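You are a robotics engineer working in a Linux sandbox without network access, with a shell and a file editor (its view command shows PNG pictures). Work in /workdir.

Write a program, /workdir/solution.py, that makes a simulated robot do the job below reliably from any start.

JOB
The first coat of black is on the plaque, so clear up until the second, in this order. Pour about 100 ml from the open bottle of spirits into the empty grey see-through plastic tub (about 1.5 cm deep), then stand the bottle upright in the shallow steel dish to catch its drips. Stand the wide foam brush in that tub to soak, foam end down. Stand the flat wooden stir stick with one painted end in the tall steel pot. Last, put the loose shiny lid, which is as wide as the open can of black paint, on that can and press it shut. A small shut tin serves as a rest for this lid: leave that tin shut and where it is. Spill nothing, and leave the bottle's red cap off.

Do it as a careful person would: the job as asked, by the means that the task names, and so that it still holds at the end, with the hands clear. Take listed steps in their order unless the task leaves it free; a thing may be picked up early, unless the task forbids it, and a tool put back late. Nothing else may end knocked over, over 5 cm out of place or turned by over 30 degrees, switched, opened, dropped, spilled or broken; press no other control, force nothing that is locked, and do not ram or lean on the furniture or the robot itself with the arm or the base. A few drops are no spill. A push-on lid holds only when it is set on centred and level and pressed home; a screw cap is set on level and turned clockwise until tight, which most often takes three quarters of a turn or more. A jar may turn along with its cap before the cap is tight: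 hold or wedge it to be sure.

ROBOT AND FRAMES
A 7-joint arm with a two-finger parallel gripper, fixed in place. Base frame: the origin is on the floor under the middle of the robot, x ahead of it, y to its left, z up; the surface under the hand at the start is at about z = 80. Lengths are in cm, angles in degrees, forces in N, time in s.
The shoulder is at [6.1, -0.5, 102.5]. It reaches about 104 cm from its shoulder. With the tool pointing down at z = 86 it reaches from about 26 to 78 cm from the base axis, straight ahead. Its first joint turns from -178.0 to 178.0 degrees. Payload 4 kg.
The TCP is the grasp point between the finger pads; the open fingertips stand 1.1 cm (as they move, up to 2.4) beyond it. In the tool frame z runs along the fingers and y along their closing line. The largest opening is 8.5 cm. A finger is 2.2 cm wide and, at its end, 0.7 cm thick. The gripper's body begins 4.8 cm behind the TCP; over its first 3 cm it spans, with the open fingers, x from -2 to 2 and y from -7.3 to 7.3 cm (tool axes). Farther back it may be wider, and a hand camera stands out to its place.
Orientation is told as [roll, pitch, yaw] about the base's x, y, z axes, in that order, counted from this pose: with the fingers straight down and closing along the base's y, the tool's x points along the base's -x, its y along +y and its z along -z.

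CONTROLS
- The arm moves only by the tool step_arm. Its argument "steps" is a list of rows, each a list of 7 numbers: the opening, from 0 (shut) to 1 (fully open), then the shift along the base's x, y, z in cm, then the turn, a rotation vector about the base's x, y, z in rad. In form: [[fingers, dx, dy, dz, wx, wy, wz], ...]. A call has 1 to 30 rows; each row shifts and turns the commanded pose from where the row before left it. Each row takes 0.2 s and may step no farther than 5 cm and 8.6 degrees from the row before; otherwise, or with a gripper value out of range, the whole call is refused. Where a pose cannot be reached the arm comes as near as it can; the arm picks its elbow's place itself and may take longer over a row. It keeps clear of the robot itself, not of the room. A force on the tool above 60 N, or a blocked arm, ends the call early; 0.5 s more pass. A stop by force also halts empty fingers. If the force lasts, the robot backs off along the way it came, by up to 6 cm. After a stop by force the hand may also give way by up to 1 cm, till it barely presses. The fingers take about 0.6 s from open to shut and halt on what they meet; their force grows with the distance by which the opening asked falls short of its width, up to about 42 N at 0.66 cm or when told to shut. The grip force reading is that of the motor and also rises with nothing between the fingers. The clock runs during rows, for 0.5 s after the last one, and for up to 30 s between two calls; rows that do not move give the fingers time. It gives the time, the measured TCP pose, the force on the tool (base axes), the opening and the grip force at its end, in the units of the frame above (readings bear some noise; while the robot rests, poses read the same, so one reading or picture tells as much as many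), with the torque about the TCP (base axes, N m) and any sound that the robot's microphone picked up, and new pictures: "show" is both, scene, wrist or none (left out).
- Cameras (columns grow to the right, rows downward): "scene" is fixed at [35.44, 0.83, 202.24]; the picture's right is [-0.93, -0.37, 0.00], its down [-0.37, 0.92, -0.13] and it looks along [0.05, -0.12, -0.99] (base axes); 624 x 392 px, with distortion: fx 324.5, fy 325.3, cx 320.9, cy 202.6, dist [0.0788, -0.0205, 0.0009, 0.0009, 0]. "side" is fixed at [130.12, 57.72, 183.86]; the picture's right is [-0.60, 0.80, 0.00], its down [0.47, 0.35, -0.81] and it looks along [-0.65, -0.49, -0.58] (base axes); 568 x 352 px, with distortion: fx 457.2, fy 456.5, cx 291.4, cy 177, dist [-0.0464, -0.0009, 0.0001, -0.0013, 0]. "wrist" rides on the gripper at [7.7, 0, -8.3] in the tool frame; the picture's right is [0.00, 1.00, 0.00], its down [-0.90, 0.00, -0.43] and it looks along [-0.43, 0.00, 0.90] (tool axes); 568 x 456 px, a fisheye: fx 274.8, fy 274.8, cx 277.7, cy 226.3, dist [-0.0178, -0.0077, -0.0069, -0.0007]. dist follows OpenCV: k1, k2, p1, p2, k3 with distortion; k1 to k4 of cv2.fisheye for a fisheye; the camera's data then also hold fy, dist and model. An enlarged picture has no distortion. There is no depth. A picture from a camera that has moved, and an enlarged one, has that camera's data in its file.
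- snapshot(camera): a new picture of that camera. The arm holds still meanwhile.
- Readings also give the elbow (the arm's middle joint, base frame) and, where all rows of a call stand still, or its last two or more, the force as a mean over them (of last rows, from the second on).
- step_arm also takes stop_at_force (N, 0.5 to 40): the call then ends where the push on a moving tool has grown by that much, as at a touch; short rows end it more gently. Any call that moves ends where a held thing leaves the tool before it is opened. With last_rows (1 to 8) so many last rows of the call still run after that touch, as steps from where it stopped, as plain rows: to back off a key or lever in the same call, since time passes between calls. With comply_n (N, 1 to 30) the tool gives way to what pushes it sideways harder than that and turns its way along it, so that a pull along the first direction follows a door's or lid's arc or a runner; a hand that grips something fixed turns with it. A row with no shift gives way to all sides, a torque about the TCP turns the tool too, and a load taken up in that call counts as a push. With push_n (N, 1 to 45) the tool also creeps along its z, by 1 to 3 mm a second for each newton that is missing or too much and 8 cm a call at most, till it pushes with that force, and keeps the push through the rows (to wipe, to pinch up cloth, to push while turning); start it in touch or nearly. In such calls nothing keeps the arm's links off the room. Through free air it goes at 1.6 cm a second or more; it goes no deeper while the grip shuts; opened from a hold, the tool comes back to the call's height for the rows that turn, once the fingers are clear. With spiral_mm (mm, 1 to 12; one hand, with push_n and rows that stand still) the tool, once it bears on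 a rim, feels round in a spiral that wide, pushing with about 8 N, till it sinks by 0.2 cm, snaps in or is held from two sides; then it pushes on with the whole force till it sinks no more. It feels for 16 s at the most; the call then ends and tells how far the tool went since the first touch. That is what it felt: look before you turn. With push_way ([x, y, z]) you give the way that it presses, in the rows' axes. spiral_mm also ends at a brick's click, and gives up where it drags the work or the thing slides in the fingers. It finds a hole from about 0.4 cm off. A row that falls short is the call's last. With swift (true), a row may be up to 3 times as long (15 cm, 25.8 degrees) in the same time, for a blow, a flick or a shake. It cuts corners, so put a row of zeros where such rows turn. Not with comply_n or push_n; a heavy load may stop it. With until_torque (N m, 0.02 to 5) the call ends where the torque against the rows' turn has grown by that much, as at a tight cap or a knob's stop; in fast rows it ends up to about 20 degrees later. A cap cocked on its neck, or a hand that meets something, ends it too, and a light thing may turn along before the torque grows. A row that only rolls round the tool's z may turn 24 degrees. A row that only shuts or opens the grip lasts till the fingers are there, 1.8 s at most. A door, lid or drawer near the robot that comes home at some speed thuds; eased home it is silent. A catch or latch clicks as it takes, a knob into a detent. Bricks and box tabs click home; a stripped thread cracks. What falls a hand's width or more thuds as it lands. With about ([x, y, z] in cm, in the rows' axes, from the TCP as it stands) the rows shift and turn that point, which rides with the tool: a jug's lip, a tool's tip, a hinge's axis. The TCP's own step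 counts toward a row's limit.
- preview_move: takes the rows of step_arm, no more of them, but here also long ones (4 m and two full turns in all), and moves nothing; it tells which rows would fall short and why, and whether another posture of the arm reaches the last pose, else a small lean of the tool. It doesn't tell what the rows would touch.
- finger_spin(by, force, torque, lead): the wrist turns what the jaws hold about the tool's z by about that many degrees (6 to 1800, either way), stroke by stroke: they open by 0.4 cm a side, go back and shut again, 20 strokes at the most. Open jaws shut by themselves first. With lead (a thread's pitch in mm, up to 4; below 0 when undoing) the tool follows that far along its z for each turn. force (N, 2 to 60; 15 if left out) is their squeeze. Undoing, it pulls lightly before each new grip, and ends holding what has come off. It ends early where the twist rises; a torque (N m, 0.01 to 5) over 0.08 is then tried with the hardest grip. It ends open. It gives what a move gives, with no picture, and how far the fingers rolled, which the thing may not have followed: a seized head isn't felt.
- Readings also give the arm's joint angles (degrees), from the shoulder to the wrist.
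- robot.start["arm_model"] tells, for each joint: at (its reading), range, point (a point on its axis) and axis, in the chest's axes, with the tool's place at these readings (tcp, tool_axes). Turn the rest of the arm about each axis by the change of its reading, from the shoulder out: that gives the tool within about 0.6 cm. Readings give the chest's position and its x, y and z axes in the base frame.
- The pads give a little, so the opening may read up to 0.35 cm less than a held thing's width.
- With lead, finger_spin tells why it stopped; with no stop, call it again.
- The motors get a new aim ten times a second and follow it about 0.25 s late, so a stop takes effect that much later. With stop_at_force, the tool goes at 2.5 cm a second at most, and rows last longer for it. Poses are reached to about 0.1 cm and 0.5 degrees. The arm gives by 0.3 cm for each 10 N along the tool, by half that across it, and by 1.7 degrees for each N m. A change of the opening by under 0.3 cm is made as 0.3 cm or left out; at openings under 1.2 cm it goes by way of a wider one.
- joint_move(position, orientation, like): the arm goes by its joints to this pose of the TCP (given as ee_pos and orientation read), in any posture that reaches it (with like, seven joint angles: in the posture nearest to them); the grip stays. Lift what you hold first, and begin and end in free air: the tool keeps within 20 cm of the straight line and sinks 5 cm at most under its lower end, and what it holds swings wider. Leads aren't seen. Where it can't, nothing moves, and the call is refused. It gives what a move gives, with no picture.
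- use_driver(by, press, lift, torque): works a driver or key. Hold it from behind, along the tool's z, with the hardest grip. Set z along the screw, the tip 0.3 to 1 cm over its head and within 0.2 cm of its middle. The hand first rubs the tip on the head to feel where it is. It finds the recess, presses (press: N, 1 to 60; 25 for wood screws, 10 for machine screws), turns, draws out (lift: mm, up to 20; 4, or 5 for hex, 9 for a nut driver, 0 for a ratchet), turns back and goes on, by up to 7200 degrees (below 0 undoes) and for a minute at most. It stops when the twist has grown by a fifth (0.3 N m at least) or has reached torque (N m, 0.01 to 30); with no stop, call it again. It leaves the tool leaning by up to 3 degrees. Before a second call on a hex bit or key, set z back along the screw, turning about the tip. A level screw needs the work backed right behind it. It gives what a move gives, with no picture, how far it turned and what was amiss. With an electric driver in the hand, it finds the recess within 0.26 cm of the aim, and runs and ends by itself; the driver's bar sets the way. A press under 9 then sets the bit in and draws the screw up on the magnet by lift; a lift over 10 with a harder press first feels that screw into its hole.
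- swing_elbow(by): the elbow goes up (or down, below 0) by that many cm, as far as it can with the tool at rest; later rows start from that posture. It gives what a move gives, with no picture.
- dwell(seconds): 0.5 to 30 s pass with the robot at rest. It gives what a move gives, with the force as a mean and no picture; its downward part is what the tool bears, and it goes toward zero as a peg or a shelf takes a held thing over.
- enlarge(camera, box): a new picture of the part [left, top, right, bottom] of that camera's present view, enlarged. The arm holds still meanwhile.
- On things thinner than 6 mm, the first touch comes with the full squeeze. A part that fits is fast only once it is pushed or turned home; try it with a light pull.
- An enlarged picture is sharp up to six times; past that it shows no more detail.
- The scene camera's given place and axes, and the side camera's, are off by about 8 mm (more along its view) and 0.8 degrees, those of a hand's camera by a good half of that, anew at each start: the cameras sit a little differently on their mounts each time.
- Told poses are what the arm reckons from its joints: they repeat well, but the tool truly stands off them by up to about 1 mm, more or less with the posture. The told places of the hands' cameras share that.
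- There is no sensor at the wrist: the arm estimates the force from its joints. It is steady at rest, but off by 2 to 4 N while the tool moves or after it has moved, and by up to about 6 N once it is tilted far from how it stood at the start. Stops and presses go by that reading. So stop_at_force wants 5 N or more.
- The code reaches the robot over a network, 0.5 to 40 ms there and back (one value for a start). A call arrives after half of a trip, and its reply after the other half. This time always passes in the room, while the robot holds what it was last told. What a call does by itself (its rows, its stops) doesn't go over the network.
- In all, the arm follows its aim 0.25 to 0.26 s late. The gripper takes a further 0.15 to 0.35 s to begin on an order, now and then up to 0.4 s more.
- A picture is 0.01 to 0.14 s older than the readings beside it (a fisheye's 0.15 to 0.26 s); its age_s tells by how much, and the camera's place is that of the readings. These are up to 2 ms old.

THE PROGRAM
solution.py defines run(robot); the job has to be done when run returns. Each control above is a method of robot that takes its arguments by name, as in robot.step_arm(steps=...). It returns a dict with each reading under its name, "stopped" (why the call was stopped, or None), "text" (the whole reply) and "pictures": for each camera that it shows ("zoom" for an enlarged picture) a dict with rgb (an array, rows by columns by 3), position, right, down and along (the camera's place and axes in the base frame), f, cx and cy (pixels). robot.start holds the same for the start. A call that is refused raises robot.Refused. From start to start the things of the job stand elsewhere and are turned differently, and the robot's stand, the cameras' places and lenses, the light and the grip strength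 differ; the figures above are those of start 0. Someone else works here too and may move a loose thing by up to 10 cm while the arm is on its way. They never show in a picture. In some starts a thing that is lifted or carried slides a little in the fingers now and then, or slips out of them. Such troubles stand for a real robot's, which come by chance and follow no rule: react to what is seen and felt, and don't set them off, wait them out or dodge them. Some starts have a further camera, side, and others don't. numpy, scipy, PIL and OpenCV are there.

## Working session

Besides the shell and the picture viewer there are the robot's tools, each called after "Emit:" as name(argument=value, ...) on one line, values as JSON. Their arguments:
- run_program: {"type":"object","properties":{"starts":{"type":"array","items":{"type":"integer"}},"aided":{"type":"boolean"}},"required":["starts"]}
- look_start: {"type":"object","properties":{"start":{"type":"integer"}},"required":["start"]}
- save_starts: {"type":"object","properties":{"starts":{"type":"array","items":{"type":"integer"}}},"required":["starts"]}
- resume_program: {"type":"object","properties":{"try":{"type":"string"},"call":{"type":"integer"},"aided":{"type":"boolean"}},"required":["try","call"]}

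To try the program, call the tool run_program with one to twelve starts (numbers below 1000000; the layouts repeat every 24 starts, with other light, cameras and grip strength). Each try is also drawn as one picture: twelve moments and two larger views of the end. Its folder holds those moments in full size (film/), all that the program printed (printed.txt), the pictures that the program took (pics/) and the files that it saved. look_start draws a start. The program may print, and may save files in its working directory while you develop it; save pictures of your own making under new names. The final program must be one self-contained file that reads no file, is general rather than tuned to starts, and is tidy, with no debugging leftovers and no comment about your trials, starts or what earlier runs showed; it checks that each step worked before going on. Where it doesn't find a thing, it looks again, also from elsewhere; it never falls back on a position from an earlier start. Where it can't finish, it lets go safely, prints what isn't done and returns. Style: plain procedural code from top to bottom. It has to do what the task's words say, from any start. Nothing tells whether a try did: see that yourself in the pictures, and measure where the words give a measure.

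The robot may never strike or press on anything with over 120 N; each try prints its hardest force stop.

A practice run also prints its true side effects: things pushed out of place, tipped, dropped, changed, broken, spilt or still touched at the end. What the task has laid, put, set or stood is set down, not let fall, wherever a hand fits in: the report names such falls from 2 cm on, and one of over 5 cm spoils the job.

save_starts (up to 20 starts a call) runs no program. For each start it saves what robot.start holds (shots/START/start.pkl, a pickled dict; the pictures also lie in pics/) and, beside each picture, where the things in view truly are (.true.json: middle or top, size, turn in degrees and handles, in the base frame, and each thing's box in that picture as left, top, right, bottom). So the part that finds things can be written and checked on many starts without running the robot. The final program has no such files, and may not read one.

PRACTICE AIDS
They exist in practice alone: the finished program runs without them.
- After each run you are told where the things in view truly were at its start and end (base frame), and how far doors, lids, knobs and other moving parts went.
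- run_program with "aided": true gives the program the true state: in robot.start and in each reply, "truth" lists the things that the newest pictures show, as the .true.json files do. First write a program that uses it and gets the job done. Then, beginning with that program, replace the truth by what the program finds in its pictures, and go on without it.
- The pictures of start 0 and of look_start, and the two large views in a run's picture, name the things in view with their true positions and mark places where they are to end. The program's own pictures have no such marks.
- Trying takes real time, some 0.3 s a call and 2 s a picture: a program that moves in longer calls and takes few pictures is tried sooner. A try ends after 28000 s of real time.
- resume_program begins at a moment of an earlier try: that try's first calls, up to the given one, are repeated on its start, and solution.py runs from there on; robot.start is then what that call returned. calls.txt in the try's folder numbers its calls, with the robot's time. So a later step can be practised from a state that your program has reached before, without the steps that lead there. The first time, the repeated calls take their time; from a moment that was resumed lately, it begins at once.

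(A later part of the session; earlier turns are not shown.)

```bash
cd /workdir && cat src/c_2round.py src/c_3find.py src/c_4long.py src/c_5held.py
```

```text
# ---------------------------------------------------------------- seeing round things

# The circles (radius, height, side) that each shows: all round (0), on the near side (1) or the far one (-1).
CIRCLES = {"turntable": [(13.15, 7.2, 0), (12.15, 7.5, 0)],
           "dish": [(7.4, 4.03, 0)],
           "bottle": [(3.78, 13.75, 0), (3.72, 1.75, 1), (1.7, 21.65, 0), (1.33, 24.1, 0)],
           "can": [(5.42, 10.8, -1), (5.35, 8.9, 1), (4.22, 10.8, 0)],
           "pot": [(3.87, 10.5, 0), (3.9, 0.0, 1)],
           "tub": [(4.97, 9.45, 0), (4.95, 0.2, 1)],
           "lid": [(5.1, 8.13, 0), (4.5, 8.15, 0)],
           "cap": [(1.72, 2.1, 0)]}
WALLS = {"bottle": (3.78, 2.0, 13.7), "can": (5.35, 0.5, 10.8), "pot": (3.88, 0.0, 10.5), "tub": (4.95, 0.5, 9.4)}


def edge_field(colour, shown, blur, power):
    """For each pixel the edge's strength, as a vector at twice the angle of its normal."""
    soft = cv2.GaussianBlur(np.sqrt(colour + 0.02), (0, 0), blur)
    slopes = (cv2.Sobel(soft, cv2.CV_32F, 1, 0) + 1j * cv2.Sobel(soft, cv2.CV_32F, 0, 1)) * (blur / 3.2)
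    field = (slopes ** 2).mean(2) / ((np.abs(slopes) ** 2).mean(2) + 0.03 ** 2) ** power
    field *= cv2.erode(shown.astype(np.uint8), np.ones((5, 5), np.uint8))
    return np.dstack([field.real, field.imag]).astype(np.float32)


def stencil(starts, ends, half):
    """A template for edge_field, made from short strokes given in pixels about its middle."""
    strokes = (ends - starts) @ [1, 1j]
    values = -strokes ** 2 / (np.abs(strokes) + 1e-9)
    columns, rows = (np.rint((starts + ends) / 2).astype(int) + half).clip(0, 2 * half).T
    template = np.zeros((2 * half + 1, 2 * half + 1, 2), np.float32)
    np.add.at(template, (rows, columns), np.column_stack([values.real, values.imag]))
    return template / float(np.abs(values).sum())


def outline(circles, wall, place, eye):
    """Short strokes (their starts and ends) along the edges that a round thing shows to an eye."""
    lines = []
    for radius, height, side in circles:
        points = ring(place, radius, height, int(radius * 80))
        facing = ((points - point(place, height)) * (eye - points)).sum(1)
        lines.append(np.stack([points, np.roll(points, 1, 0)])[:, side * facing >= 0])
    if wall and apart(eye, place) > wall[0] + 1:
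        spread = np.degrees(np.arccos(wall[0] / apart(eye, place)))
        for side in (-1, 1):
            foot = point(place, 0) + wall[0] * level(heading_of(eye[:2] - place) + side * spread)
            points = foot + np.outer(np.arange(wall[1], wall[2], 0.08), UP)
            lines.append(np.stack([points[:-1], points[1:]]))
    return np.concatenate(lines, 1)


def eye_of(view):
    return view["position"] + mounts[view["camera"]][:3] @ view["axes"]


def peak_of(scores):
    """The column and row of the highest score, between pixels; None if it lies on the border."""
    row, column = np.unravel_index(scores.argmax(), scores.shape)
    if not (0 < row < scores.shape[0] - 1 and 0 < column < scores.shape[1] - 1):
        return None
    triples = np.array([scores[row, column - 1:column + 2], scores[row - 1:row + 2, column]])
    return np.array([column, row]) + 0.5 * (triples @ [-1, 0, 1]) / (triples @ [-1, 2, -1] + 1e-12)


def sighting(view, name, place, reach, circles=None):
    """Slide a thing's outline over a view, within reach of its place. Gives the best fit, or None."""
    eye, step = eye_of(view), 0.07
    height = (circles or CIRCLES[name])[0][1]
    middle = point(place, height)
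    ahead, distance = unit(middle - eye), np.linalg.norm(middle - eye)
    across = unit(np.cross(ahead, view["axes"][1]))
    sides = np.array([across, np.cross(ahead, across)])
    strokes = outline(circles or CIRCLES[name], None if circles else WALLS.get(name), place, eye) - eye
    if (strokes @ ahead).min() < 0.3 * distance or ahead @ view["axes"][2] < 0.3 or ahead[2] > -0.33:
        return None
    strokes = strokes @ sides.T * (distance / step / (strokes @ ahead))[..., None]
    half, slide = int(np.abs(strokes).max()) + 1, int(reach / step) + 1
    offsets = step * np.arange(-half - slide, half + slide + 1)
    colour, shown = sampled(view, middle + np.stack(np.meshgrid(offsets, offsets), -1) @ sides)
    template = stencil(*strokes, half)
    share = float((np.linalg.norm(template, axis=2) * shown[slide:-slide, slide:-slide]).sum())
    if share < 0.5:
        return None
    grain = distance / view["f"]
    field = edge_field(colour, shown, max(1.2, 0.4 * grain / step), 0.75)
    scores = cv2.matchTemplate(field, template, cv2.TM_CCORR)
    peak = peak_of(scores)
    if peak is None:
        return None
    return {"view": {key: value for key, value in view.items() if key not in ("rgb", "colour", "clear")},
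            "name": name, "height": height, "score": float(scores.max()) / share, "share": share, "grain": grain,
            "pixel": project(view, middle + (peak - slide) * step @ sides),
            "doubt": np.hypot(0.3, 0.05 / grain) / share}


# The colours that each shows: kind, inner and outer radius, height, and the share of it to expect there.
LOOKS = {"turntable": [("wood", 12.0, 13.0, 7.2, 0.7)],
         "dish": [("grey", 5.5, 7.0, 4.0, 0.4)],
         "bottle": [("blue", 3.3, 4.1, 13.2, 0.25), ("red", 1.2, 2.0, 21.7, 0.2),
                    ("pale", 4.5, 8.0, 0.0, 0.3)],
         "can": [("black", 0.0, 5.2, 10.8, 0.5)],
         "pot": [("dark", 0.0, 3.4, 10.5, 0.7)],
         "tub": [("grey", 0.0, 4.5, 9.45, 0.8), ("even", 0.0, 4.0, 9.45, 0.8)],
         "lid": [("bright", 0.0, 4.0, 8.1, 0.15), ("uneven", 2.5, 4.4, 8.1, 0.5)],
         "cap": [("red", 0.0, 1.3, 2.1, 0.8), ("pale", 2.5, 4.0, 0.0, 0.4)]}
GREYS = {"black": (-9, 0.22), "dark": (0.04, 0.45), "grey": (0.33, 0.78), "pale": (0.6, 9), "bright": (0.8, 9)}
# The least likeness at which each counts as found, and the least score of an outline that clearly fits.
LIKELY = {"turntable": 0.45, "dish": 0.45, "bottle": 0.12, "can": 0.5, "pot": 0.5, "tub": 0.42, "lid": 0.42, "cap": 0.4}
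CLEAR = {"dish": 0.18, "bottle": 0.12, "can": 0.2, "pot": 0.18, "tub": 0.14, "lid": 0.18}
COARSE = 0.3


def between(values, low, high):
    """From 0 at low to 1 at high."""
    return np.clip((values - low) / (high - low), 0.0, 1.0)


def tint(colour, kind):
    """How much each pixel is of this kind, from 0 to 1."""
    red, green, blue = cv2.split(colour)
    grey = (red + green + blue) / 3
    if kind == "red":
        return between((red - np.maximum(green, blue)) / (red + 0.1), 0.1, 0.35)
    if kind == "blue":
        return between((blue - red) / (blue + 0.1), 0.12, 0.3)
    if kind == "warm":
        return between((red - blue) / (red + 0.1), 0.1, 0.22) * between(green / (red + 0.01), 0.5, 0.6)
    if kind == "wood":
        return tint(colour, "warm") * between((green - blue) / (red + 0.01), 0.56, 0.48)
    if kind == "pale wood":
        return between(red - blue, 0.03, 0.2) * between((red - blue) / (red + 0.1), 0.55, 0.45)
    if kind in ("even", "uneven"):
        range_ = cv2.morphologyEx(cv2.blur(grey, (2, 2)), cv2.MORPH_GRADIENT, np.ones((3, 3), np.uint8))
        return between(range_, *((0.09, 0.05) if kind == "even" else (0.05, 0.09)))
    low, high = GREYS[kind]
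    plain = between((np.abs(red - green) + np.abs(green - blue)) / (grey + 0.15), 0.35, 0.25)
    return plain * between(grey, low - 0.04, low + 0.04) * between(grey, high + 0.04, high - 0.04)


def likeness(view, name, middle, half):
    """Maps of how well the thing would fit at each place about the middle, and of how well that shows."""
    radius, height, _ = CIRCLES[name][0]
    grid = plane(middle, half, COARSE, height)
    colour, shown = sampled(view, grid)
    size = int(radius / COARSE) + 2
    circle = ring((0, 0), radius / COARSE, 0, 400)[:, :2]
    template = stencil(circle, np.roll(circle, 1, 0), size)
    field = edge_field(colour, shown, 1.0, 1.0)
    edges = sum(cv2.filter2D(field[..., k], -1, template[..., k]) for k in (0, 1))
    share = cv2.filter2D(shown.astype(np.float32), -1, np.linalg.norm(template, axis=2))
    score = edges / np.maximum(share, 0.6)
    distances = COARSE * np.hypot(*(np.indices(template.shape[:2]) - size))
    for kind, inner, outer, at, expected in LOOKS[name]:
        if abs(at - height) > 0.1:
            colour, shown = sampled(view, plane(middle, half, COARSE, at))
        band = ((distances >= inner) & (distances <= outer)).astype(np.float32)
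        found, room = cv2.split(cv2.filter2D(np.dstack([tint(colour, kind) * shown, shown]), -1, band / band.sum()))
        score *= 0.25 + 0.75 * np.minimum(found / np.maximum(room, 0.3) / expected, 1.0)
    rays = eye_of(view) - grid
    return score, between(share, 0.45, 0.9) * between(rays[..., 2] / np.linalg.norm(rays, axis=2), 0.3, 0.7)


def search(views, name, middle, half, slack):
    """The places about the middle where the views best agree on the thing, with their scores."""
    total, weights = 0.0, 0.3
    for view in views:
        score, weight = likeness(view, name, middle, half)
        size = 2 * round(slack * (1 if view["camera"] == "wrist" else 2) / COARSE) + 1
        spread = cv2.dilate(score, cv2.getStructuringElement(cv2.MORPH_ELLIPSE, (size, size)))
        total, weights = total + weight * cv2.GaussianBlur(spread, (0, 0), size / 5), weights + weight
    scores = total / weights
    peaks = (scores == ndimage.maximum_filter(scores, 15)) & (scores > 0.05)
    places = plane(middle, half, COARSE, 0)[peaks][:, :2]
    return sorted(zip(scores[peaks], places), key=lambda pair: -pair[0])


def misfit(sight, place, mount=None):
    return (project(sight["view"], point(place, sight["height"]), mount) - sight["pixel"]) / sight["doubt"]


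def softened(errors):
    """Rows of errors, with the large ones counting for less."""
    return (errors / (1 + (errors ** 2).sum(1, keepdims=True) / 4) ** 0.35).ravel()


def place_from(sights, near):
    """The place that best fits these sightings of one thing."""
    return optimize.least_squares(lambda place: softened(np.array([misfit(sight, place) for sight in sights])), near).x


def pinned(views, name, place, reach):
    """Fit a thing's outline to the views, from within reach of a place. Gives the place and the sightings."""
    sights = []
    for reach in (reach, 0.6):
        sights = [sighting(view, name, place, reach) for view in views]
        sights = [sight for sight in sights if sight and sight["score"] > 0.6 * CLEAR[name]]
        if not sights:
            break
        place = place_from(sights, place)
    return place, sights


def evidence(sights):
    """How surely these sightings show the thing: above 1 is sure."""
    shares = [sight["share"] for sight in sights]
    return sum(sight["score"] / CLEAR[sight["name"]] * share for sight, share in zip(sights, shares)) / (sum(shares) + 0.15)


def is_free(name, place):
    """Whether the thing could stand there, clear of the other round things."""
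    mates = {name, {"lid": "tin", "bottle": "dish", "dish": "bottle"}.get(name)}
    return all(apart(place, things[other]) > 0.7 * (CIRCLES[name][0][0] + radius)
               for other, (radius, _) in BULK.items() if other in things and other not in mates)


def spotted(views, name):
    """The place and the sightings of a round thing, where it stood or a little way off; None if not seen."""
    last = things[name]
    moved = [place for score, place in search(views, name, last, 20, 0.3)
             if score > 0.6 * LIKELY[name] and apart(place, last) < 14 and is_free(name, place)]
    fits = [pinned(views, name, last, 0.6)] + [pinned(views, name, place, 3.0) for place in moved[:2]]
    best = max(fits, key=lambda fit: evidence(fit[1]) * (1.0 if apart(fit[0], last) < 0.7 else 0.85))
    return best if evidence(best[1]) > 1 else None


def calibrate(sights, places):
    """Fit the cameras' mounts and the things' places to the sightings. Gives the places."""
    spread = np.array([0.35, 0.35, 0.8, 0.007, 0.007, 0.005]) * np.array([[1.0], [1.7], [1.7]])

    def unpacked(values):
        return dict(zip(mounts, values[:18].reshape(3, 6) * spread)), dict(zip(places, values[18:].reshape(-1, 2)))

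    def misfits(values):
        fits, spots = unpacked(values)
        errors = [misfit(sight, spots[sight["name"]], fits[sight["view"]["camera"]]) for sight in sights]
        return np.concatenate([softened(np.array(errors)), values[:18]])

    first = np.concatenate([(np.array(list(mounts.values())) / spread).ravel(), *places.values()])
    fits, spots = unpacked(optimize.least_squares(misfits, first, max_nfev=25, ftol=1e-4).x)
    mounts.update(fits)
    return spots


# ---------------------------------------------------------------- seeing the brush and the stick

# Along each, from its middle: where the bare wood begins and ends, and where the black part ends;
# half the width of the wood and of the black part; the height and the rise (cm per cm) as it lies.
BARS = {"brush": {"from": -9.2, "to": 5.3, "tip": 11.8, "half": 0.55, "broad": 3.7, "height": 0.8, "rise": 0.03},
        "stick": {"from": -15.0, "to": 6.5, "tip": 15.0, "half": 1.35, "broad": 1.35, "height": 0.35, "rise": 0.0}}
BAR_SHOWS = 0.33   # the least score of a pose that fits


def standing_parts():
    return [np.vstack([ring(things[name], radius, at, 12) for at in (0, height)])
            for name, (radius, height) in BULK.items() if name in things and name != "cap"]


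def table_maps(views, middle, half):
    """Maps of the table's pale wood, warm colours, black and any wood, as the views show it together."""
    grid, total, weights = plane(middle, half, COARSE, 0.5), 0.0, 1e-3
    for view in views:
        colour, shown = sampled(masked(view, standing_parts()), grid)
        rays = eye_of(view) - grid
        distance = np.linalg.norm(rays, axis=2)
        weight = (shown * np.minimum(view["f"] * rays[..., 2] / distance ** 2, 6.0) ** 2)[..., None]
        kinds = [tint(colour, "pale wood"), tint(colour, "warm"), between(colour.max(2), 0.6, 0.35), tint(colour, "wood")]
        total, weights = total + weight * np.dstack(kinds), weights + weight
    return (total / weights).astype(np.float32)


def bar_search(maps, name, middle):
    """The best score, middle and direction for the brush or stick lying on the table."""
    bar = BARS[name]
    spots = np.argwhere(cv2.blur(maps[..., 0], (2, 2)) - 0.5 * cv2.blur(maps[..., 1], (21, 21)) > 0.25)[:, ::-1]
    if not len(spots):
        return 0.0, None, None
    spots = spots[::len(spots) // 5000 + 1].astype(np.float32)
    centre = (bar["from"] + bar["to"]) / 2
    wood, black = np.linspace(bar["from"] + 0.5, bar["to"] - 0.5, 12), np.linspace(bar["to"] + 1, bar["tip"] - 1, 4)
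    inner, outer = bar["half"] - 0.5, bar["half"] + 0.8
    probes = [[(s, t) for s in lengths for t in widths] for lengths, widths in (
        (wood, (-inner, inner)), (wood, (outer,)), (wood, (-outer,)),
        (black, (0.7 - bar["broad"], bar["broad"] - 0.7)), ((bar["from"] - 1, bar["to"] + 1), (-inner, inner)))]
    best = 0.0, None, None
    for heading in range(0, 360, 3):
        axes = np.array([level(heading), level(heading + 90)])[:, :2]
        inside, left, right, tip, ends = (
            cv2.remap(maps, spots[:, None] + ((np.array(part) - [centre, 0]) @ axes / COARSE).astype(np.float32),
                      None, cv2.INTER_LINEAR).mean(1) for part in probes)
        scores = (inside[:, 0] - np.maximum(left[:, 1], right[:, 1]) - 0.3 * ends[:, 0]) * (0.3 + 0.7 * tip[:, 2])
        if scores.max() > best[0]:
            place = middle + (spots[scores.argmax()] - len(maps) // 2) * COARSE - centre * axes[0]
            best = float(scores.max()), point(place, bar["height"]), unit(level(heading) + bar["rise"] * UP)
    return best


def bar_scores(view, wood, name, middles, alongs, flat):
    """For each pose of the brush or stick: how well its wood stands out in a view, and how much shows."""
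    bar = BARS[name]
    across = np.cross(alongs, flat if name == "stick" else eye_of(view) - middles)
    across /= np.linalg.norm(across, axis=1, keepdims=True) + 1e-9
    edges = [(s, side * bar["half"], 0, side) for s in np.linspace(bar["from"] + 0.6, bar["to"] - 0.6, 12)
             for side in (-1, 1)]
    edges += [(bar[end], t * bar["half"], way, 0) for end, way in (("from", -1), ("to", 1)) for t in (-0.4, 0, 0.4)]
    edges = np.array(edges)
    probes = edges[:, :2] + np.array([[-0.12, -0.3, -0.5], [0.12, 0.3, 0.5]])[..., None, None] * edges[:, 2:]
    points = middles[:, None] + probes.reshape(-1, 2) @ np.stack([alongs, across], 1)
    values, shown = (part.reshape(len(middles), 2, -1) for part in sampled(dict(view, colour=wood), points))
    steps, shown = values[:, 0] - values[:, 1], shown.all(1)
    lopsided = np.abs(steps[:, 0:24:2] - steps[:, 1:24:2]) * shown[:, 0:24:2] * shown[:, 1:24:2]
    return (steps * shown).mean(1) - lopsided.sum(1) / 50, shown.mean(1)


def best_amounts(scores, count):
    """The best score of a row of amounts, each usually within 1 or so, and that row."""
    chance = np.random.default_rng(0)
    mean, spread = np.zeros(count), np.eye(count)
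    for _ in range(12):
        amounts = chance.multivariate_normal(mean, spread, 400)
        found = scores(amounts)
        best = np.argsort(0.002 * (amounts ** 2).sum(1) - found)[:40]
        mean, spread = amounts[best].mean(0), 1.5 * np.cov(amounts[best].T)
    return float(found[best].mean()), mean


def bar_fit(views, name, middle, along, moves, flat=UP):
    """Fit the pose of the brush or stick to the views. Gives the score, the middle and the direction.

    Each row of moves is a way in which it may be off: a shift of its middle and one of its direction.
    """
    views = [view for view in views
             if bar_scores(view, view["clear"], name, middle[None], along[None], flat)[1][0] > 0.25]
    if not views:
        return 0.0, middle, along
    woods = [tint(view["colour"], "pale wood") for view in views]
    rays = [eye_of(view) - middle for view in views]
    weights = [min(view["f"] / np.linalg.norm(ray), 15.0) * (1.01 - (unit(ray) @ along) ** 2) for view, ray in zip(views, rays)]

    def posed(amounts):
        changes = amounts @ moves
        alongs = along + changes[:, 3:]
        return middle + changes[:, :3], alongs / np.linalg.norm(alongs, axis=1, keepdims=True)

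    def scores(amounts):
        found, shown = sum(weight * np.array(bar_scores(view, wood, name, *posed(amounts), flat))
                           for view, wood, weight in zip(views, woods, weights))
        return found / np.maximum(shown, 0.5 * sum(weights))

    score, amounts = best_amounts(scores, len(moves))
    return score, *(part[0] for part in posed(amounts[None]))


def free_moves(along, across, slide, aside, swing, heave, tilt):
    """Moves for bar_fit: shifts along, across and square to both, and turns to the last two sides."""
    square, none = np.cross(along, across), np.zeros(3)
    return np.array([np.concatenate(pair) for pair in (
        (slide * along, none), (aside * across, none), (none, swing * across),
        (heave * square, none), (none, tilt * square))])


def tip_scores(views, name, middles, alongs):
    """For each pose of the brush or stick: how likely it is that the black part is at that end of the wood."""
    lengths = np.geomspace(0.8, BARS[name]["tip"] - BARS[name]["to"] - 1, 6) + BARS[name]["to"]
    tips = middles[:, None] + alongs[:, None] * lengths[:, None]
    dark, shown = sum(np.array([between(colour.max(2), 0.65, 0.3) * seen, seen]).sum(2)
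                      for colour, seen in (sampled(view, tips) for view in views))
    return (0.5 + (dark + 1) / (shown + 2)) * (tips[:, -1, 2] > TABLE - 1) * (alongs[:, 2] < 0.7)


def bar_anyhow(views, name, near):
    """Fit the brush or stick in any pose near a place, from where the views agree on wood. Gives what bar_fit gives."""
    bar, grid = BARS[name], np.vstack([plane(near, 25, 0.5, height) for height in np.arange(0.5, 27, 0.5)])
    woods = [dict(view, colour=tint(view["colour"], "pale wood")) for view in views]
    found, shown = sum(np.array([values * seen, seen]) for values, seen in (sampled(view, grid) for view in woods))
    agreed = (found / (shown + 0.7)).reshape(-1, grid.shape[1], grid.shape[1])
    agreed -= ndimage.grey_opening(agreed, (1, *[int(4 * bar["half"]) + 2] * 2))
    spots = grid[(agreed.reshape(shown.shape) > 0.4) & (shown > 1)]
    ends = np.random.default_rng(0).choice(spots, (2, 200000)) if len(spots) else np.zeros((2, 0, 3))
    lengths = np.linalg.norm(ends[1] - ends[0], axis=1) / (bar["to"] - bar["from"])
    ends = ends[:, (lengths > 0.55) & (lengths < 1.05)]
    if not ends.size:
        return 0.0, None, None
    cells = (np.linspace(*ends, 12) - grid[0, 0]).T[::-1] / 0.5
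    filled = ndimage.map_coordinates(agreed, cells, order=0)
    ends = ends[:, np.argsort(-np.minimum(filled, 0.6).sum(1))[:3000]]
    ends = np.concatenate([ends, ends[::-1]], 1)
    alongs = (ends[1] - ends[0]) / np.linalg.norm(ends[1] - ends[0], axis=1, keepdims=True)
    middles = ends[0] - bar["from"] * alongs
    found, shown = sum(np.array(bar_scores(view, view["colour"], name, middles, alongs, UP)) for view in woods)
    best = np.argmax(found / (shown + 1) * tip_scores(views, name, middles, alongs))
    moves = free_moves(alongs[best], unit(np.cross(UP, alongs[best] + 1e-6)), 1.0, 0.3, 0.04, 0.4, 0.05)
    score, middle, along = bar_fit(views, name, middles[best], alongs[best], moves)
    middles, alongs = np.array([middle, middle + (bar["from"] + bar["to"]) * along]), np.array([along, -along])
    best = np.argmax(tip_scores(views, name, middles, alongs))
    return score, middles[best], alongs[best]


def boards_in(maps, middle):
    """Low cylinders that cover the boards and plaques in the table's maps."""
    wide = cv2.morphologyEx((maps[..., 3] > 0.5).astype(np.uint8), cv2.MORPH_CLOSE, np.ones((5, 5), np.uint8))
    depth = ndimage.distance_transform_edt(ndimage.binary_fill_holes(wide)) * COARSE
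    grid, cylinders = plane(middle, len(maps) // 2 * COARSE, COARSE, 0)[..., :2], []
    depth[np.linalg.norm(grid - arm["shoulder"][:2], axis=2) > 85] = 0
    while depth.max() > 2.0 and len(cylinders) < 10:
        centre, radius = grid.reshape(-1, 2)[depth.argmax()], depth.max()
        cylinders.append((*centre, radius + 0.5, TABLE + 4.0))
        depth[np.linalg.norm(grid - centre, axis=2) < radius + 0.5] = 0
    return cylinders


# ---------------------------------------------------------------- seeing the bottle in the hand, and the liquid

def grip_height(view, last):
    """How high on the bottle the fingers are, by its label's top and its neck's ring; None if these don't show."""
    red, _, blue = cv2.split(view["colour"])
    marks = np.dstack([between((blue - red) / (blue + 0.1), 0.08, 0.5), tint(view["colour"], "red")])
    (label, top, _), _, (neck, collar, _), _ = CIRCLES["bottle"]
    circles = [(label, top + way * step) for way in (-1, 1) for step in (0.06, 0.2, 0.6)] + [(neck, collar)]
    probes = np.vstack([ring((0, 0), radius, height - top - TABLE, 36) for radius, height in circles])
    upright = arm["pose"][1] @ aimed(0, BOTTLE_DIP).T

    def scores(amounts):
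        leans = Rotation.from_rotvec(np.outer(0.04 * amounts[:, 3], [0, 1, 0])).as_matrix()
        points = probes @ leans + (amounts[:, None, :3] * [0.3, 0.1, 2.0] + (top - last) * UP)
        pixels = project(view, arm["pose"][0] + points @ upright.T).astype(np.float32)
        values = cv2.remap(marks, pixels, None, cv2.INTER_LINEAR).reshape(len(amounts), 7, -1, 2).mean(2)
        return (values[:, :3, 0] - values[:, 3:6, 0]).mean(1) + 0.2 * values[:, 6, 1]

    score, amounts = best_amounts(scores, 4)
    print("  hold", round(score, 2), amounts * [0.3, 0.1, -2, 2.3] + [0, 0, last, 0])  # DEV
    return last - 2.0 * amounts[2] if score > 0.15 else None


def liquid_line(view, expected):
    """The height of the liquid's dark line on the tub's far wall, near the one expected; None if it doesn't show."""
    place, sights = pinned([view], "tub", things["tub"], 0.8)
    radius, rim, _ = CIRCLES["tub"][0]
    eye, heights = eye_of(view), np.arange(0.5, 4.5, 0.03)
    wall = np.array([point(place, 0) + (radius - 0.2) * level(heading_of(place - eye[:2]) + angle) for angle in range(-50, 51)])
    wall = wall + heights[:, None, None] * UP
    colour, shown = sampled(view, wall)
    mouth = wall + (eye - wall) * (TABLE + rim - wall[..., 2:]) / (eye[2] - wall[..., 2:])
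    shown &= np.linalg.norm(mouth[..., :2] - place, axis=2) < radius - 0.4
    steps = ndimage.gaussian_filter(np.log(colour[..., 0] + 0.05), (2.5, 3), order=(1, 0))
    strength = (np.tanh(steps / 0.02) * shown).sum(1).clip(0) / np.maximum(shown.sum(1), 40)
    best = heights[np.argmax(strength * np.exp(-((heights - expected) / 1.3) ** 2))]
    edges = (strength == ndimage.maximum_filter(strength, 5)) & (strength > 0.4) & (np.abs(heights - best) < 0.8)
    if not sights or not edges.any():
        return None
    topmost = heights[edges].max()   # glints make further edges under it
    return float(np.average(heights, weights=strength ** 2 * (np.abs(heights - topmost) < 0.15)))
```

```bash
cd /workdir && cat src/d_bottle.py src/d_stand.py src/d_lid.py src/f_1look.py
```

```text
# ---------------------------------------------------------------- ways to handle the bottle

BOTTLE_GRIP = 8.5       # how high on the bottle the fingers take it
BOTTLE_DIP = 12.0
CARRY = 12.5            # how high the bottle's foot is carried
# By tilt: the height of the bottle's mouth over the table, and how far it stays short of the tub's middle.
POUR_TILTS = [0, 30, 50, 65, 78, 90, 110]
POUR_HEIGHTS = [36.8, 32.0, 25.5, 20.0, 15.5, 13.6, 12.6]
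POUR_SHORT = [12.0, 6.0, 3.0, 1.8, 1.5, 1.2, 1.2]


def bottle_load(grip):
    """Balls that cover the bottle when it is held this high."""
    return np.array([(*(aimed(0, BOTTLE_DIP).T @ UP * (height - grip)), radius) for height, radius
                     in ((3.0, 4.3), (6.5, 4.2), (10.5, 4.2), (14.5, 4.0), (19, 2.8), (23, 1.9))])


def bottle_grips(*_):
    options = []
    for offset in range(-105, 106, 15):
        hold = point(things["bottle"], BOTTLE_GRIP), aimed(bearing(things["bottle"]) + offset, BOTTLE_DIP)
        ready = shifted(backed(hold, 11), 2 * UP)
        above = shifted(ready, 10 * UP)
        lifted = shifted(hold, CARRY * UP)
        options.append({"hold": hold, "ready": ready, "lifted": lifted, "held": BOTTLE_GRIP, "legs": [
            leg([above] + line(above, ready), OPEN_FINGERS),
            leg(line(ready, hold) + line(hold, lifted), OPEN_FINGERS, ["bottle", "dish"])]})
    return options


def pour_pose(heading, side, grip, tilt):
    """The pose that tilts the bottle to one side of the heading, with its mouth over the tub."""
    tilted = turn(level(heading), -side * tilt)
    mouth = (point(things["tub"], np.interp(tilt, POUR_TILTS, POUR_HEIGHTS))
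             - level(heading + 90 * side) * np.interp(tilt, POUR_TILTS, POUR_SHORT))
    return mouth - tilted @ UP * (BULK["bottle"][1] - grip), tilted @ aimed(heading, BOTTLE_DIP)


def pours(start, grip):
    options, balls = [], np.vstack([OPEN_FINGERS, bottle_load(grip)])
    for heading in bearing(things["tub"]) + np.arange(-105, 106, 15):
        for side in (-1, 1):
            tilting = [pour_pose(heading, side, grip, tilt) for tilt in range(0, 101, 10)]
            options += [{"heading": heading, "side": side, "cost": rise / 10,
                         "legs": [leg(carried(start, tilting[0], rise), balls, ["bottle"]),
                                  leg(tilting[1:] + tilting[-2::-1], balls, ["bottle", "tub"])]}
                        for rise in (0, 7)]
    return options


def bottle_stands(start, grip):
    options, balls = [], np.vstack([OPEN_FINGERS, bottle_load(grip)])
    for offset in range(-150, 151, 15):
        stood = point(things["dish"], 0.4 + grip), aimed(bearing(things["dish"]) + offset, BOTTLE_DIP)
        above, clear = (point(stood[0], CARRY + grip), stood[1]), backed(stood, 8)
        options += [{"stood": stood, "above": above, "cost": rise / 10, "legs": [
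            leg(carried(start, above, rise), balls, ["bottle"]),
            leg(line(above, stood) + line(stood, clear), OPEN_FINGERS, ["bottle", "dish"])]} for rise in (0, 7)]
    return options


# ---------------------------------------------------------------- ways to handle the brush and the stick

# "holds" (along it, from its middle) and "dips" are the ways to grip it. The fingers are opened to "around"
# and asked to shut to "squeeze". It is stood with its tip "aside" of the vessel's middle, leaning by "lean",
# and then settles at a slant of about "slant".
LONG = {"brush": {"around": 4.0, "squeeze": 0.0, "holds": (-4, -6.5, -2.5), "dips": (55, 70, 90),
                  "into": "tub", "aside": 0.0, "lean": 9.0, "slant": 37.0},
        "stick": {"around": 4.2, "squeeze": 2.2, "holds": (-4, -2, -6, -8, 0, -10, -12, 1.5), "dips": (90, 75),
                  "into": "pot", "aside": 0.8, "lean": 12.0, "slant": 33.0}}
FLOOR = 0.3   # the height of the floor of the tub and of the pot
LIFT = 14.0   # how high the brush and the stick are carried
# Ways to carry them: the point about which the butt is raised (0: the fingers, 1: the tip), the shares of the time
# at which it has arrived and at which the raising begins, and how far the way bulges to the left and upwards.
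CARRIES = [(1, 0.6, 0.55, 0, 0), (1, 0.6, 0.55, -14, 0), (1, 0.6, 0.55, 14, 0), (1, 0.7, 0.2, 0, 0),
           (0, 1.0, 0.55, 0, 0), (0, 1.0, 0.55, -14, 0), (0, 1.0, 0.55, 14, 0), (0, 1.0, 0.2, 0, 0), (0, 1.0, 0.4, 0, 12)]
COMPASS = np.array([level(heading)[:2] for heading in range(0, 360, 10)])


def finger_balls(gap):
    return SHUT_FINGERS[[0, 0, 1, 2]] + np.outer([1, -1, 0.7, -0.7], [0, gap / 2, 0, 0])


def lowest_corner(axes, gap):
    """From the TCP to the lowest edge of the fingertips."""
    return finger_reach(gap) * axes[:, 2] - 1.1 * axes[:, 0] * np.sign(np.round(axes[2, 0], 2))


def long_grips(name, anywhere, *_):
    """Options to take the brush or stick so that it can be stood or, with anywhere, by any part of its bare wood."""
    shape, middle, along = LONG[name], things[name]["middle"], things[name]["along"]
    holds = sorted(np.arange(BARS[name]["from"] + 1, BARS[name]["to"] - 1, 1.5), key=abs) if anywhere else shape["holds"]
    fingers, options = finger_balls(shape["around"]), []
    for rank, where in enumerate(holds):
        for steepness, dip in enumerate((90, 70, 110, 55, 125, 40, 140) if anywhere else shape["dips"]):
            for roll in (0, 180):
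                axes, spot = aimed(heading_of(along), dip, roll), middle + along * where
                depth = max(spot[2] - TABLE - 1.3, 0.0)
                hold = point(spot, depth + 0.1) - lowest_corner(axes, 2 * BARS[name]["half"]), axes
                ready, lifted = shifted(hold, 10 * UP), shifted(hold, max(LIFT - depth, 10) * UP)
                under = ["boards", "table"] + ["turntable" for tray in in_way.get("turntable", []) if apart(spot, tray) < 9]
                options.append({"hold": hold, "ready": ready, "lifted": lifted,
                                "cost": 0.3 * rank + 0.8 * steepness + roll / 400,
                                "held": {"middle": axes.T @ (middle - hold[0]), "along": axes.T @ along},
                                "legs": [leg([lifted, ready], fingers, [name]),
                                         leg(line(ready, hold) + line(hold, lifted), fingers, [name, *under])]})
    return options


def long_load(name, held):
    bar = BARS[name]
    return np.array([(*(held["middle"] + held["along"] * s), bar["broad"] + 0.5 if s > bar["to"] else 1.6)
                     for s in np.linspace(bar["from"] + 1, bar["tip"] - 1.5, 9)])


def leaning(name, heading, slant):
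    """The middle and the direction of the brush or stick where it leans on its vessel's rim."""
    radius, height, _ = CIRCLES[LONG[name]["into"]][0]
    rim = point(things[LONG[name]["into"]], height) + level(heading) * (radius - 0.5)
    along = turn(level(heading + 90), slant) @ -UP
    return rim + along * ((height - FLOOR) / -along[2] - BARS[name]["tip"]), along


def bar_cylinders(name, middle, along):
    """Cylinders that cover the brush or stick."""
    spots = middle + np.outer(np.linspace(BARS[name]["from"] + 1, BARS[name]["to"], 4), along)
    return [(x, y, 2.8, z + (1.5 if z > TABLE + 3 else 0.5)) for x, y, z in spots]


def fall_risk(name, poses, held):
    """How badly the held thing would fall on this way: onto other things, off the bench, or beside its vessel."""
    tcps, tools = (np.array(part) for part in zip(*poses))
    middles, alongs, vessel = tcps + tools @ held["middle"], tools @ held["along"], things[LONG[name]["into"]]
    names, cylinders = obstacles()
    others = cylinders[[other not in ("table", "stand", name) for other in names]]
    gaps = np.linalg.norm(middles[:, None, :2] - others[:, :2], axis=2) - others[:, 2]
    beyond = (middles[:, :2] @ COMPASS.T - (others[:, :2] @ COMPASS.T).max(0)).max(1)
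    astray = between(np.linalg.norm((middles + BARS[name]["tip"] * alongs)[:, :2] - vessel, axis=1), 1, 4)
    mishaps = 0.15 + np.exp(-gaps.min(1).clip(0) / 4) + between(beyond, -10, 10) + 2 * np.abs(alongs[:, 2])
    return float((mishaps * (0.3 + 0.7 * astray)) @ (middles[:, 2] - TABLE) / 20)


def long_carries(start, end, tip):
    """Ways to carry a long thing to the end with its tip kept low, turning it first and raising its butt last."""
    yaw = wrapped(heading_of(end[1][:, 1]) - heading_of(start[1][:, 1]))
    lying = turn(UP, yaw) @ start[1]
    spin = turn_between(lying, end[1])
    first, last = [(tcp + tool @ tip)[2] for tcp, tool in (start, end)]
    for pivot, arrival, delay, bulge, rise in CARRIES:
        shift = end[0] + pivot * (end[1] - lying) @ tip - start[0]
        count = int(max((np.linalg.norm(shift[:2]) + abs(bulge) + 2 * rise) / arrival / 6, abs(yaw) / arrival / 15,
                        np.linalg.norm(spin) / (1 - delay) / 0.25)) + 1
        share = np.arange(1, count + 1)[:, None] / count
        gone = between(share, 0, arrival)
        raised = Rotation.from_rotvec(between(share, delay, 1) * spin).as_matrix() @ lying
        tools = Rotation.from_rotvec((between(share, 0, 0.8 * arrival) - 1) * np.radians(yaw) * UP).as_matrix() @ raised
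        tcps = (start[0] + gone * shift - pivot * (raised - lying) @ tip
                + np.sin(np.pi * gone) * bulge * level(heading_of(shift) + 90))
        tcps[:, 2] = np.interp(share[:, 0], [0, 0.2, 0.8, 1], [first, first + rise, last + rise, last]) - tools[:, 2] @ tip
        yield list(zip(tcps, tools))


def long_lays(name, start, held):
    """Options to lay the held thing down nearby, where there is room round it."""
    balls, options = np.vstack([SHUT_FINGERS, long_load(name, held)]), []
    drop = (start[0] + balls[:, :3] @ start[1].T)[:, 2].min() - TABLE - 0.5
    for shift in [distance * level(heading) for distance in (10, 17, 25, 35) for heading in range(0, 360, 30)]:
        over, laid = shifted(start, shift), shifted(start, shift - drop * UP)
        options.append({"laid": laid, "cost": 3 * fall_risk(name, [over], held), "legs": [
            leg(line(start, over), balls, [name, LONG[name]["into"]]), leg([laid], balls + [0, 0, 0, 1], [name, "table"])]})
    return options


def long_stands(name, start, held):
    """Options to stand the held thing in its vessel, leaning away from the hand or towards it."""
    shape, vessel = LONG[name], things[LONG[name]["into"]]
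    own = [held["along"], unit(np.cross(held["along"], np.cross([0, 1, 0], held["along"])))]
    tip, balls = held["middle"] + BARS[name]["tip"] * held["along"], np.vstack([SHUT_FINGERS, long_load(name, held)])
    later = [things["lid"], things["can"], (things["lid"] + things["can"]) / 2,
             things["lid"] - 15 * level(bearing(things["lid"]))[:2], things["can"] - 15 * level(bearing(things["can"]))[:2]]
    if name == "brush":
        later += [things["stick"]["middle"] + things["stick"]["along"] * s for s in (-9, -4)]
    options = []
    for heading in range(0, 360, 15):
        across = level(heading + 90)
        down = turn(across, shape["lean"]) @ -UP
        butt = bar_cylinders(name, *leaning(name, heading, shape["slant"]))[0]
        crowding = sum(np.exp(-apart(butt, place) / 8) for place in later)
        for side in (-1, 1):
            axes = Rotation.align_vectors([down, side * across], own)[0].as_matrix()
            stood = point(vessel, FLOOR) + level(heading) * shape["aside"] - axes @ tip, axes
            above = shifted(stood, (BULK[shape["into"]][1] + 3.0) * UP)
            towards_hand = axes[:, 2] @ level(heading) < 0
            letting_go = leg(line(above, stood) + line(stood, backed(stood, 7)), finger_balls(shape["around"] + 1), [name])
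            options += [{"stood": stood, "above": above, "heading": heading,
                         "cost": 4 * crowding + 0.8 * towards_hand + 0.3 * fall_risk(name, way, held),
                         "legs": [leg(way, balls, [name, shape["into"]]), letting_go]}
                        for way in long_carries(start, above, tip)]
    return options


# ---------------------------------------------------------------- ways to handle the lid

LID_RADIUS = 5.15
LID_REST = 7.85         # the height of the lid's middle on the tin
LID_HALF = 0.35         # half its thickness
CAN_TOP, CAN_SEAT = 10.9, 10.5   # the heights of the can's lip and of the seat within it
LID_BITE = 1.15         # how far the fingertips reach over the lid's edge
LID_GAP = 2.6           # how wide the fingers open to take it
LID_LOOSE = 2.0         # and to let it go


def lid_load(held):
    return np.array([(*(held + 3.2 * np.array([np.cos(a), 0, np.sin(a)])), 2.3) for a in np.radians(range(0, 360, 60))])


def lid_grips(*_):
    options, beyond = [], LID_RADIUS - LID_BITE + finger_reach(2 * LID_HALF)
    for offset in range(-165, 166, 10):
        for roll in (-90, 90):
            axes = aimed(bearing(things["lid"]) + offset, 0, roll)
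            hold = backed((point(things["lid"], LID_REST), axes), beyond)
            ready = backed(hold, 4)
            above, lifted = shifted(ready, 10 * UP), shifted(hold, 6 * UP)
            options.append({"hold": hold, "ready": ready, "lifted": lifted, "held": np.array([0, 0, beyond]), "legs": [
                leg([above] + line(above, ready), SHUT_FINGERS),
                leg(line(ready, hold) + line(hold, lifted), SHUT_FINGERS, ["lid", "tin"])]})
    return options


def lid_sets(start, held):
    """Options to set the lid's far edge on the can's seat and to let its near edge slide off the lower finger.

    The opened hand tips down, so that the finger is a ramp and does not drag the lid away. It nudges
    the lid up to the far lip, draws back, and pushes the near edge off the lip.
    """
    options, balls = [], np.vstack([SHUT_FINGERS, lid_load(held)])
    for heading in bearing(things["can"]) + np.arange(-90, 91, 15):
        ahead, roll, over = level(heading), -90 * np.sign(start[1][2, 1]), aimed(heading, 14)[:, 0]
        axes, tipping = aimed(heading, 14, roll), turn(level(heading + 90), 26)
        far_edge = point(things["can"], CAN_SEAT + 0.1) + (LID_RADIUS - 0.45) * ahead
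        middle = far_edge - LID_RADIUS * axes[:, 2] + LID_HALF * over
        laid, near_edge = (middle - axes @ held, axes), middle - LID_RADIUS * axes[:, 2] - LID_LOOSE / 2 * over
        tipped = near_edge + tipping @ (laid[0] - near_edge), tipping @ axes
        tip = tipping @ (finger_reach(LID_LOOSE) * axes[:, 2] - LID_LOOSE / 2 * over)
        pushed = point(things["can"], CAN_TOP + 0.7) - (LID_RADIUS - 0.3) * ahead - tip, tipped[1]
        freeing = [tipped, shifted(tipped, 0.8 * ahead), shifted(tipped, 0.3 * UP - 3 * ahead),
                   shifted(pushed, -2 * ahead), pushed, backed(pushed, 3)]
        above, level_axes = shifted(laid, 2.5 * UP), aimed(heading, 0, roll)
        beside = point(things["can"], CAN_TOP + 5) - 11 * ahead - level_axes @ held, level_axes
        options += [{"laid": laid, "above": above, "freeing": freeing, "cost": rise / 20, "legs": [
            leg(carried(start, beside, rise), balls, ["lid", "tin"]),
            leg(line(beside, above), balls, ["lid", "can"]),
            leg(line(laid, tipped) + freeing[1:], SHUT_FINGERS, ["lid", "can"])]} for rise in (1, 11, 21)]
    return options


def lid_presses(sweep, *_):
    """Options to set the shut fingertips on the middle of the lid.

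    With sweep they first circle in on its edge, to push it off the can's lip wherever it rests on that.
    """
    options = []
    for dip in (90, 70, 55, 40):
        for offset in range(-90, 91, 30):
            axes = aimed(bearing(things["can"]) + offset, dip)
            touch = point(things["can"], CAN_SEAT + 2 * LID_HALF) - lowest_corner(axes, 0), axes
            circling = [shifted(touch, 0.08 * UP + max(9 - angle / 200, LID_RADIUS + 0.4) * level(angle))
                        for angle in range(0, 1081, 15)]
            way = [shifted(circling[0], 3 * UP), *circling, shifted(circling[-1], 3 * UP)] if sweep else []
            above = shifted(touch, 12 * UP)
            options.append({"touch": touch, "above": above, "way": way, "cost": abs(dip - 70) / 20, "legs": [
                leg([above], SHUT_FINGERS),
                leg(line(above, touch) + way[1:26:2], SHUT_FINGERS, ["can", "lid"])]})
    return options


# ---------------------------------------------------------------- keeping track of the things

# The headings and dips from which the hand looks over the bench; the second round is for what the first missed.
SURVEYS = [[(55, 72), (25, 52), (-10, 75), (-45, 52), (-78, 72)],
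           [(-95, 55), (-60, 70), (-25, 45), (5, 62), (40, 45), (70, 60)]]
BENCH, BENCH_HALF = np.array([25.0, -10.0]), 80
seen = {}   # for each round thing, its sightings since it last moved


def glance(camera="wrist"):
    return as_view(arm["robot"].snapshot(camera=camera)["pictures"][camera], camera)


def look(cameras=None):
    """Fresh views, taken with the arm at rest."""
    weight(0.5)
    return [glance(camera) for camera in cameras or arm["cameras"]]


def enlarged(view, middle, half):
    """A sharper view of what lies within half (cm) of a point; the view itself if it doesn't show the point."""
    pixel, size = project(view, middle), np.array(view["clear"].shape[::-1])
    margin = half * view["f"] / np.linalg.norm(middle - view["position"])
    if (pixel < 0).any() or (pixel > size).any():
        return view
    box = np.concatenate([np.maximum(pixel - margin, 0), np.minimum(pixel + margin, size)]).astype(int)
    try:
        picture = arm["robot"].enlarge(camera=view["camera"], box=box.tolist())["pictures"]["zoom"]
    except arm["robot"].Refused:
        return view
    return as_view(picture, view["camera"], view["white"])


def loaded_fingers():
    """The balls that cover the fingers and what they hold."""
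    held = arm["held"]
    return np.vstack([OPEN_FINGERS if held["gap"] > 4 else SHUT_FINGERS, held["load"]]) if held else OPEN_FINGERS


def held_names():
    return [arm["held"]["name"]] if arm["held"] else []


def past_load(views):
    """The views without what the hand holds."""
    tcp, tool = arm["pose"]
    balls = arm["held"]["load"] if arm["held"] else []
    return [masked(view, [tcp + tool @ ball[:3] + BALL * (ball[3] - 0.5) for ball in balls]) for view in views]


def record(name, sights):
    """Keep new sightings of a thing: all from the hand, and the latest from each fixed camera."""
    fixed = {sight["view"]["camera"] for sight in sights} - {"wrist"}
    seen[name] = [sight for sight in seen.get(name, [])[-9:] if sight["view"]["camera"] not in fixed] + sights


def recalibrate():
    places = {name: things[name] for name, sights in seen.items() if sights}
    things.update(calibrate([sight for name in places for sight in seen[name]], places))


def locate(name, views):
    """Bring a round thing's place up to date. Gives whether it was seen."""
    fit = spotted(past_load(views), name)
    if fit is None:
        return False
    place, sights = fit
    if np.median([np.linalg.norm(misfit(sight, things[name])) * sight["doubt"] * sight["grain"] for sight in sights]) > 0.6:
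        seen[name], things[name] = [], place
    record(name, sights)
    things[name] = place_from(seen[name], things[name])
    return True


def note_bar(name, middle, along):
    things[name], in_way[name] = {"middle": middle, "along": along}, bar_cylinders(name, middle, along)


def is_propped(middle):
    return middle[2] > TABLE + 4


def fit_lying(name, views, middle, along):
    """Fit the brush or stick where it lies, at the height and slope given. Gives what bar_fit gives."""
    views = views if is_propped(middle) else [masked(view, standing_parts()) for view in views]
    return bar_fit(views, name, middle, along, free_moves(along, unit(np.cross(UP, along)), 0.6, 0.5, 0.04, 1e-3, 1e-3))


def locate_lying(name, views, near, half):
    """Bring the pose of the lying brush or stick up to date: as it was, or flat on the table. Gives whether it was seen."""
    score, middle, along = fit_lying(name, views, **things[name]) if name in things else (0.0, None, None)
    if score < BAR_SHOWS or not is_propped(middle):
        found, *flat = bar_search(table_maps(views, near, half), name, near)
        flat = fit_lying(name, views, *flat) if found > 0.38 else (0.0,)
        if flat[0] > 0.9 * score:
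            score, middle, along = flat
    if score > BAR_SHOWS:
        note_bar(name, middle, along)
    return score > BAR_SHOWS


def sight(name, views):
    if name in BARS:
        return locate_lying(name, views, things[name]["middle"][:2], 30)
    return locate(name, views)


def refresh(views):
    """Bring the places of all round things up to date, and with them the cameras' mounts."""
    for name in list(seen):
        locate(name, views)
    recalibrate()
    if "bottle" not in seen:
        things["bottle"] = things["dish"]
    if "lid" in seen:
        things["tin"] = things["lid"]


def overview(stops):
    """Views of the bench from high up."""
    views = []
    for heading, dip in stops:
        travel(postures(backed((point(arm["shoulder"] + 27 * level(heading), 75), aimed(heading, dip)), -WRIST_BACK))[0])
        views += look(["wrist"])
    return views + look([camera for camera in arm["cameras"] if camera != "wrist"])


def identify(views):
    """Find all things in the views, and calibrate the cameras by them. Gives the names of those not found."""
    places = {}
    for name in CIRCLES:
        places.update({name: place for score, place in search(views, name, BENCH, BENCH_HALF, 1.2)[::-1]
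                       if score > LIKELY[name] and all(apart(place, spot) > CIRCLES[other][0][0] + 1.5
                                                       for other, spot in places.items())})
    if "turntable" in places:
        in_way["turntable"] = [(*places.pop("turntable"), 13.7, TABLE + 7.6)]
    things.update(places)
    for reach_cm in (1.5, 0.6):
        seen.clear()
        for name in set(CLEAR) & set(places):
            sights = [sighting(view, name, things[name], reach_cm * (1 if view["camera"] == "wrist" else 2)) for view in views]
            sights = [sight for sight in sights if sight and sight["score"] > 0.7 * CLEAR[name]]
            if sights:
                seen[name] = sights
        if seen:
            recalibrate()
    if "lid" in seen:
        things["tin"] = things["lid"]
    in_way["boards"] = boards_in(table_maps(views, BENCH, BENCH_HALF), BENCH)
    return ([name for name in CLEAR if name not in seen]
            + [name for name in BARS if not locate_lying(name, views, BENCH, BENCH_HALF)])


def survey():
    views = []
    for stops in SURVEYS:
        views += overview(stops)
        missing = identify(views)
        if not missing:
            return
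    raise Trouble("not found: " + ", ".join(missing))


def kept_level():
    """Whether the hand holds a thing that it must not tip."""
    return bool(arm["held"]) and arm["held"]["name"] in ("bottle", "lid")


def peeks(target, slope, view, start, _):
    """Options to bring the hand's camera to where it looks down on a point, past the fingers and their load."""
    rays = [unit([aside, -up, 1]) @ view["axes"] for aside in (0, -0.5, 0.5, -0.95, 0.95) for up in (0.05, 0.35)]
    rays = [start[1].T @ ray for ray in rays if sampled(view, (view["position"] + 30 * ray + 4 * BALL)[None])[1].all()]
    if kept_level():
        heading, taken = heading_of(start[1][:, 2]), arm["held"]["taken"][1]
        upright = turn(UP, heading - heading_of(taken[:, 2])) @ taken
        stances = [turn(level(heading + 90), nod) @ upright @ turn(UP, roll)
                   for nod in (0, 12, 24) for roll in (0, -20, 20, -38, 38)]
    else:
        stances = [aimed(bearing(target), dip) for dip in range(10, 91, 10)]
    options = []
    for axes, ray in [(turn(UP, swing) @ stance, ray) for swing in (0, -35, 35, -70, 70) for stance in stances for ray in rays]:
        miss = abs(np.degrees(np.arcsin(-axes[2] @ ray)) - slope)
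        for distance in (35, 45) if miss < 7 else ():
            end = target - axes @ (WRIST_CAMERA + distance * ray), axes
            options.append({"cost": miss / 8 + distance / 15, "legs": [
                leg(carried(start, end, 0) if kept_level() else [end], loaded_fingers(), held_names())]})
    return options


def peek(target, slope=58):
    """Move to where the hand's camera sees a point well, and give fresh views."""
    view = past_load([glance()])[0]
    option = plan([partial(peeks, target, slope, view)], "look from nearby", anew=not kept_level())
    if kept_level():
        follow(option["legs"], cm=2.5, degrees=5)
    else:
        begin(option, loaded_fingers())
    return look()


def middle_of(name):
    return things[name]["middle"] if name in BARS else point(things[name], BULK[name][1] / 2)


def find(name):
    """Make sure of where a thing is, looking from elsewhere if need be."""
    views = look()
    if not arm["held"]:
        refresh(views)
    if sight(name, views) or sight(name, peek(middle_of(name))):
        return
    for stops in SURVEYS if not arm["held"] else ():
        views = overview(stops)
        if locate_lying(name, views, BENCH, BENCH_HALF) if name in BARS else locate(name, views):
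            return
    raise Trouble(f"the {name} is not to be seen")
```

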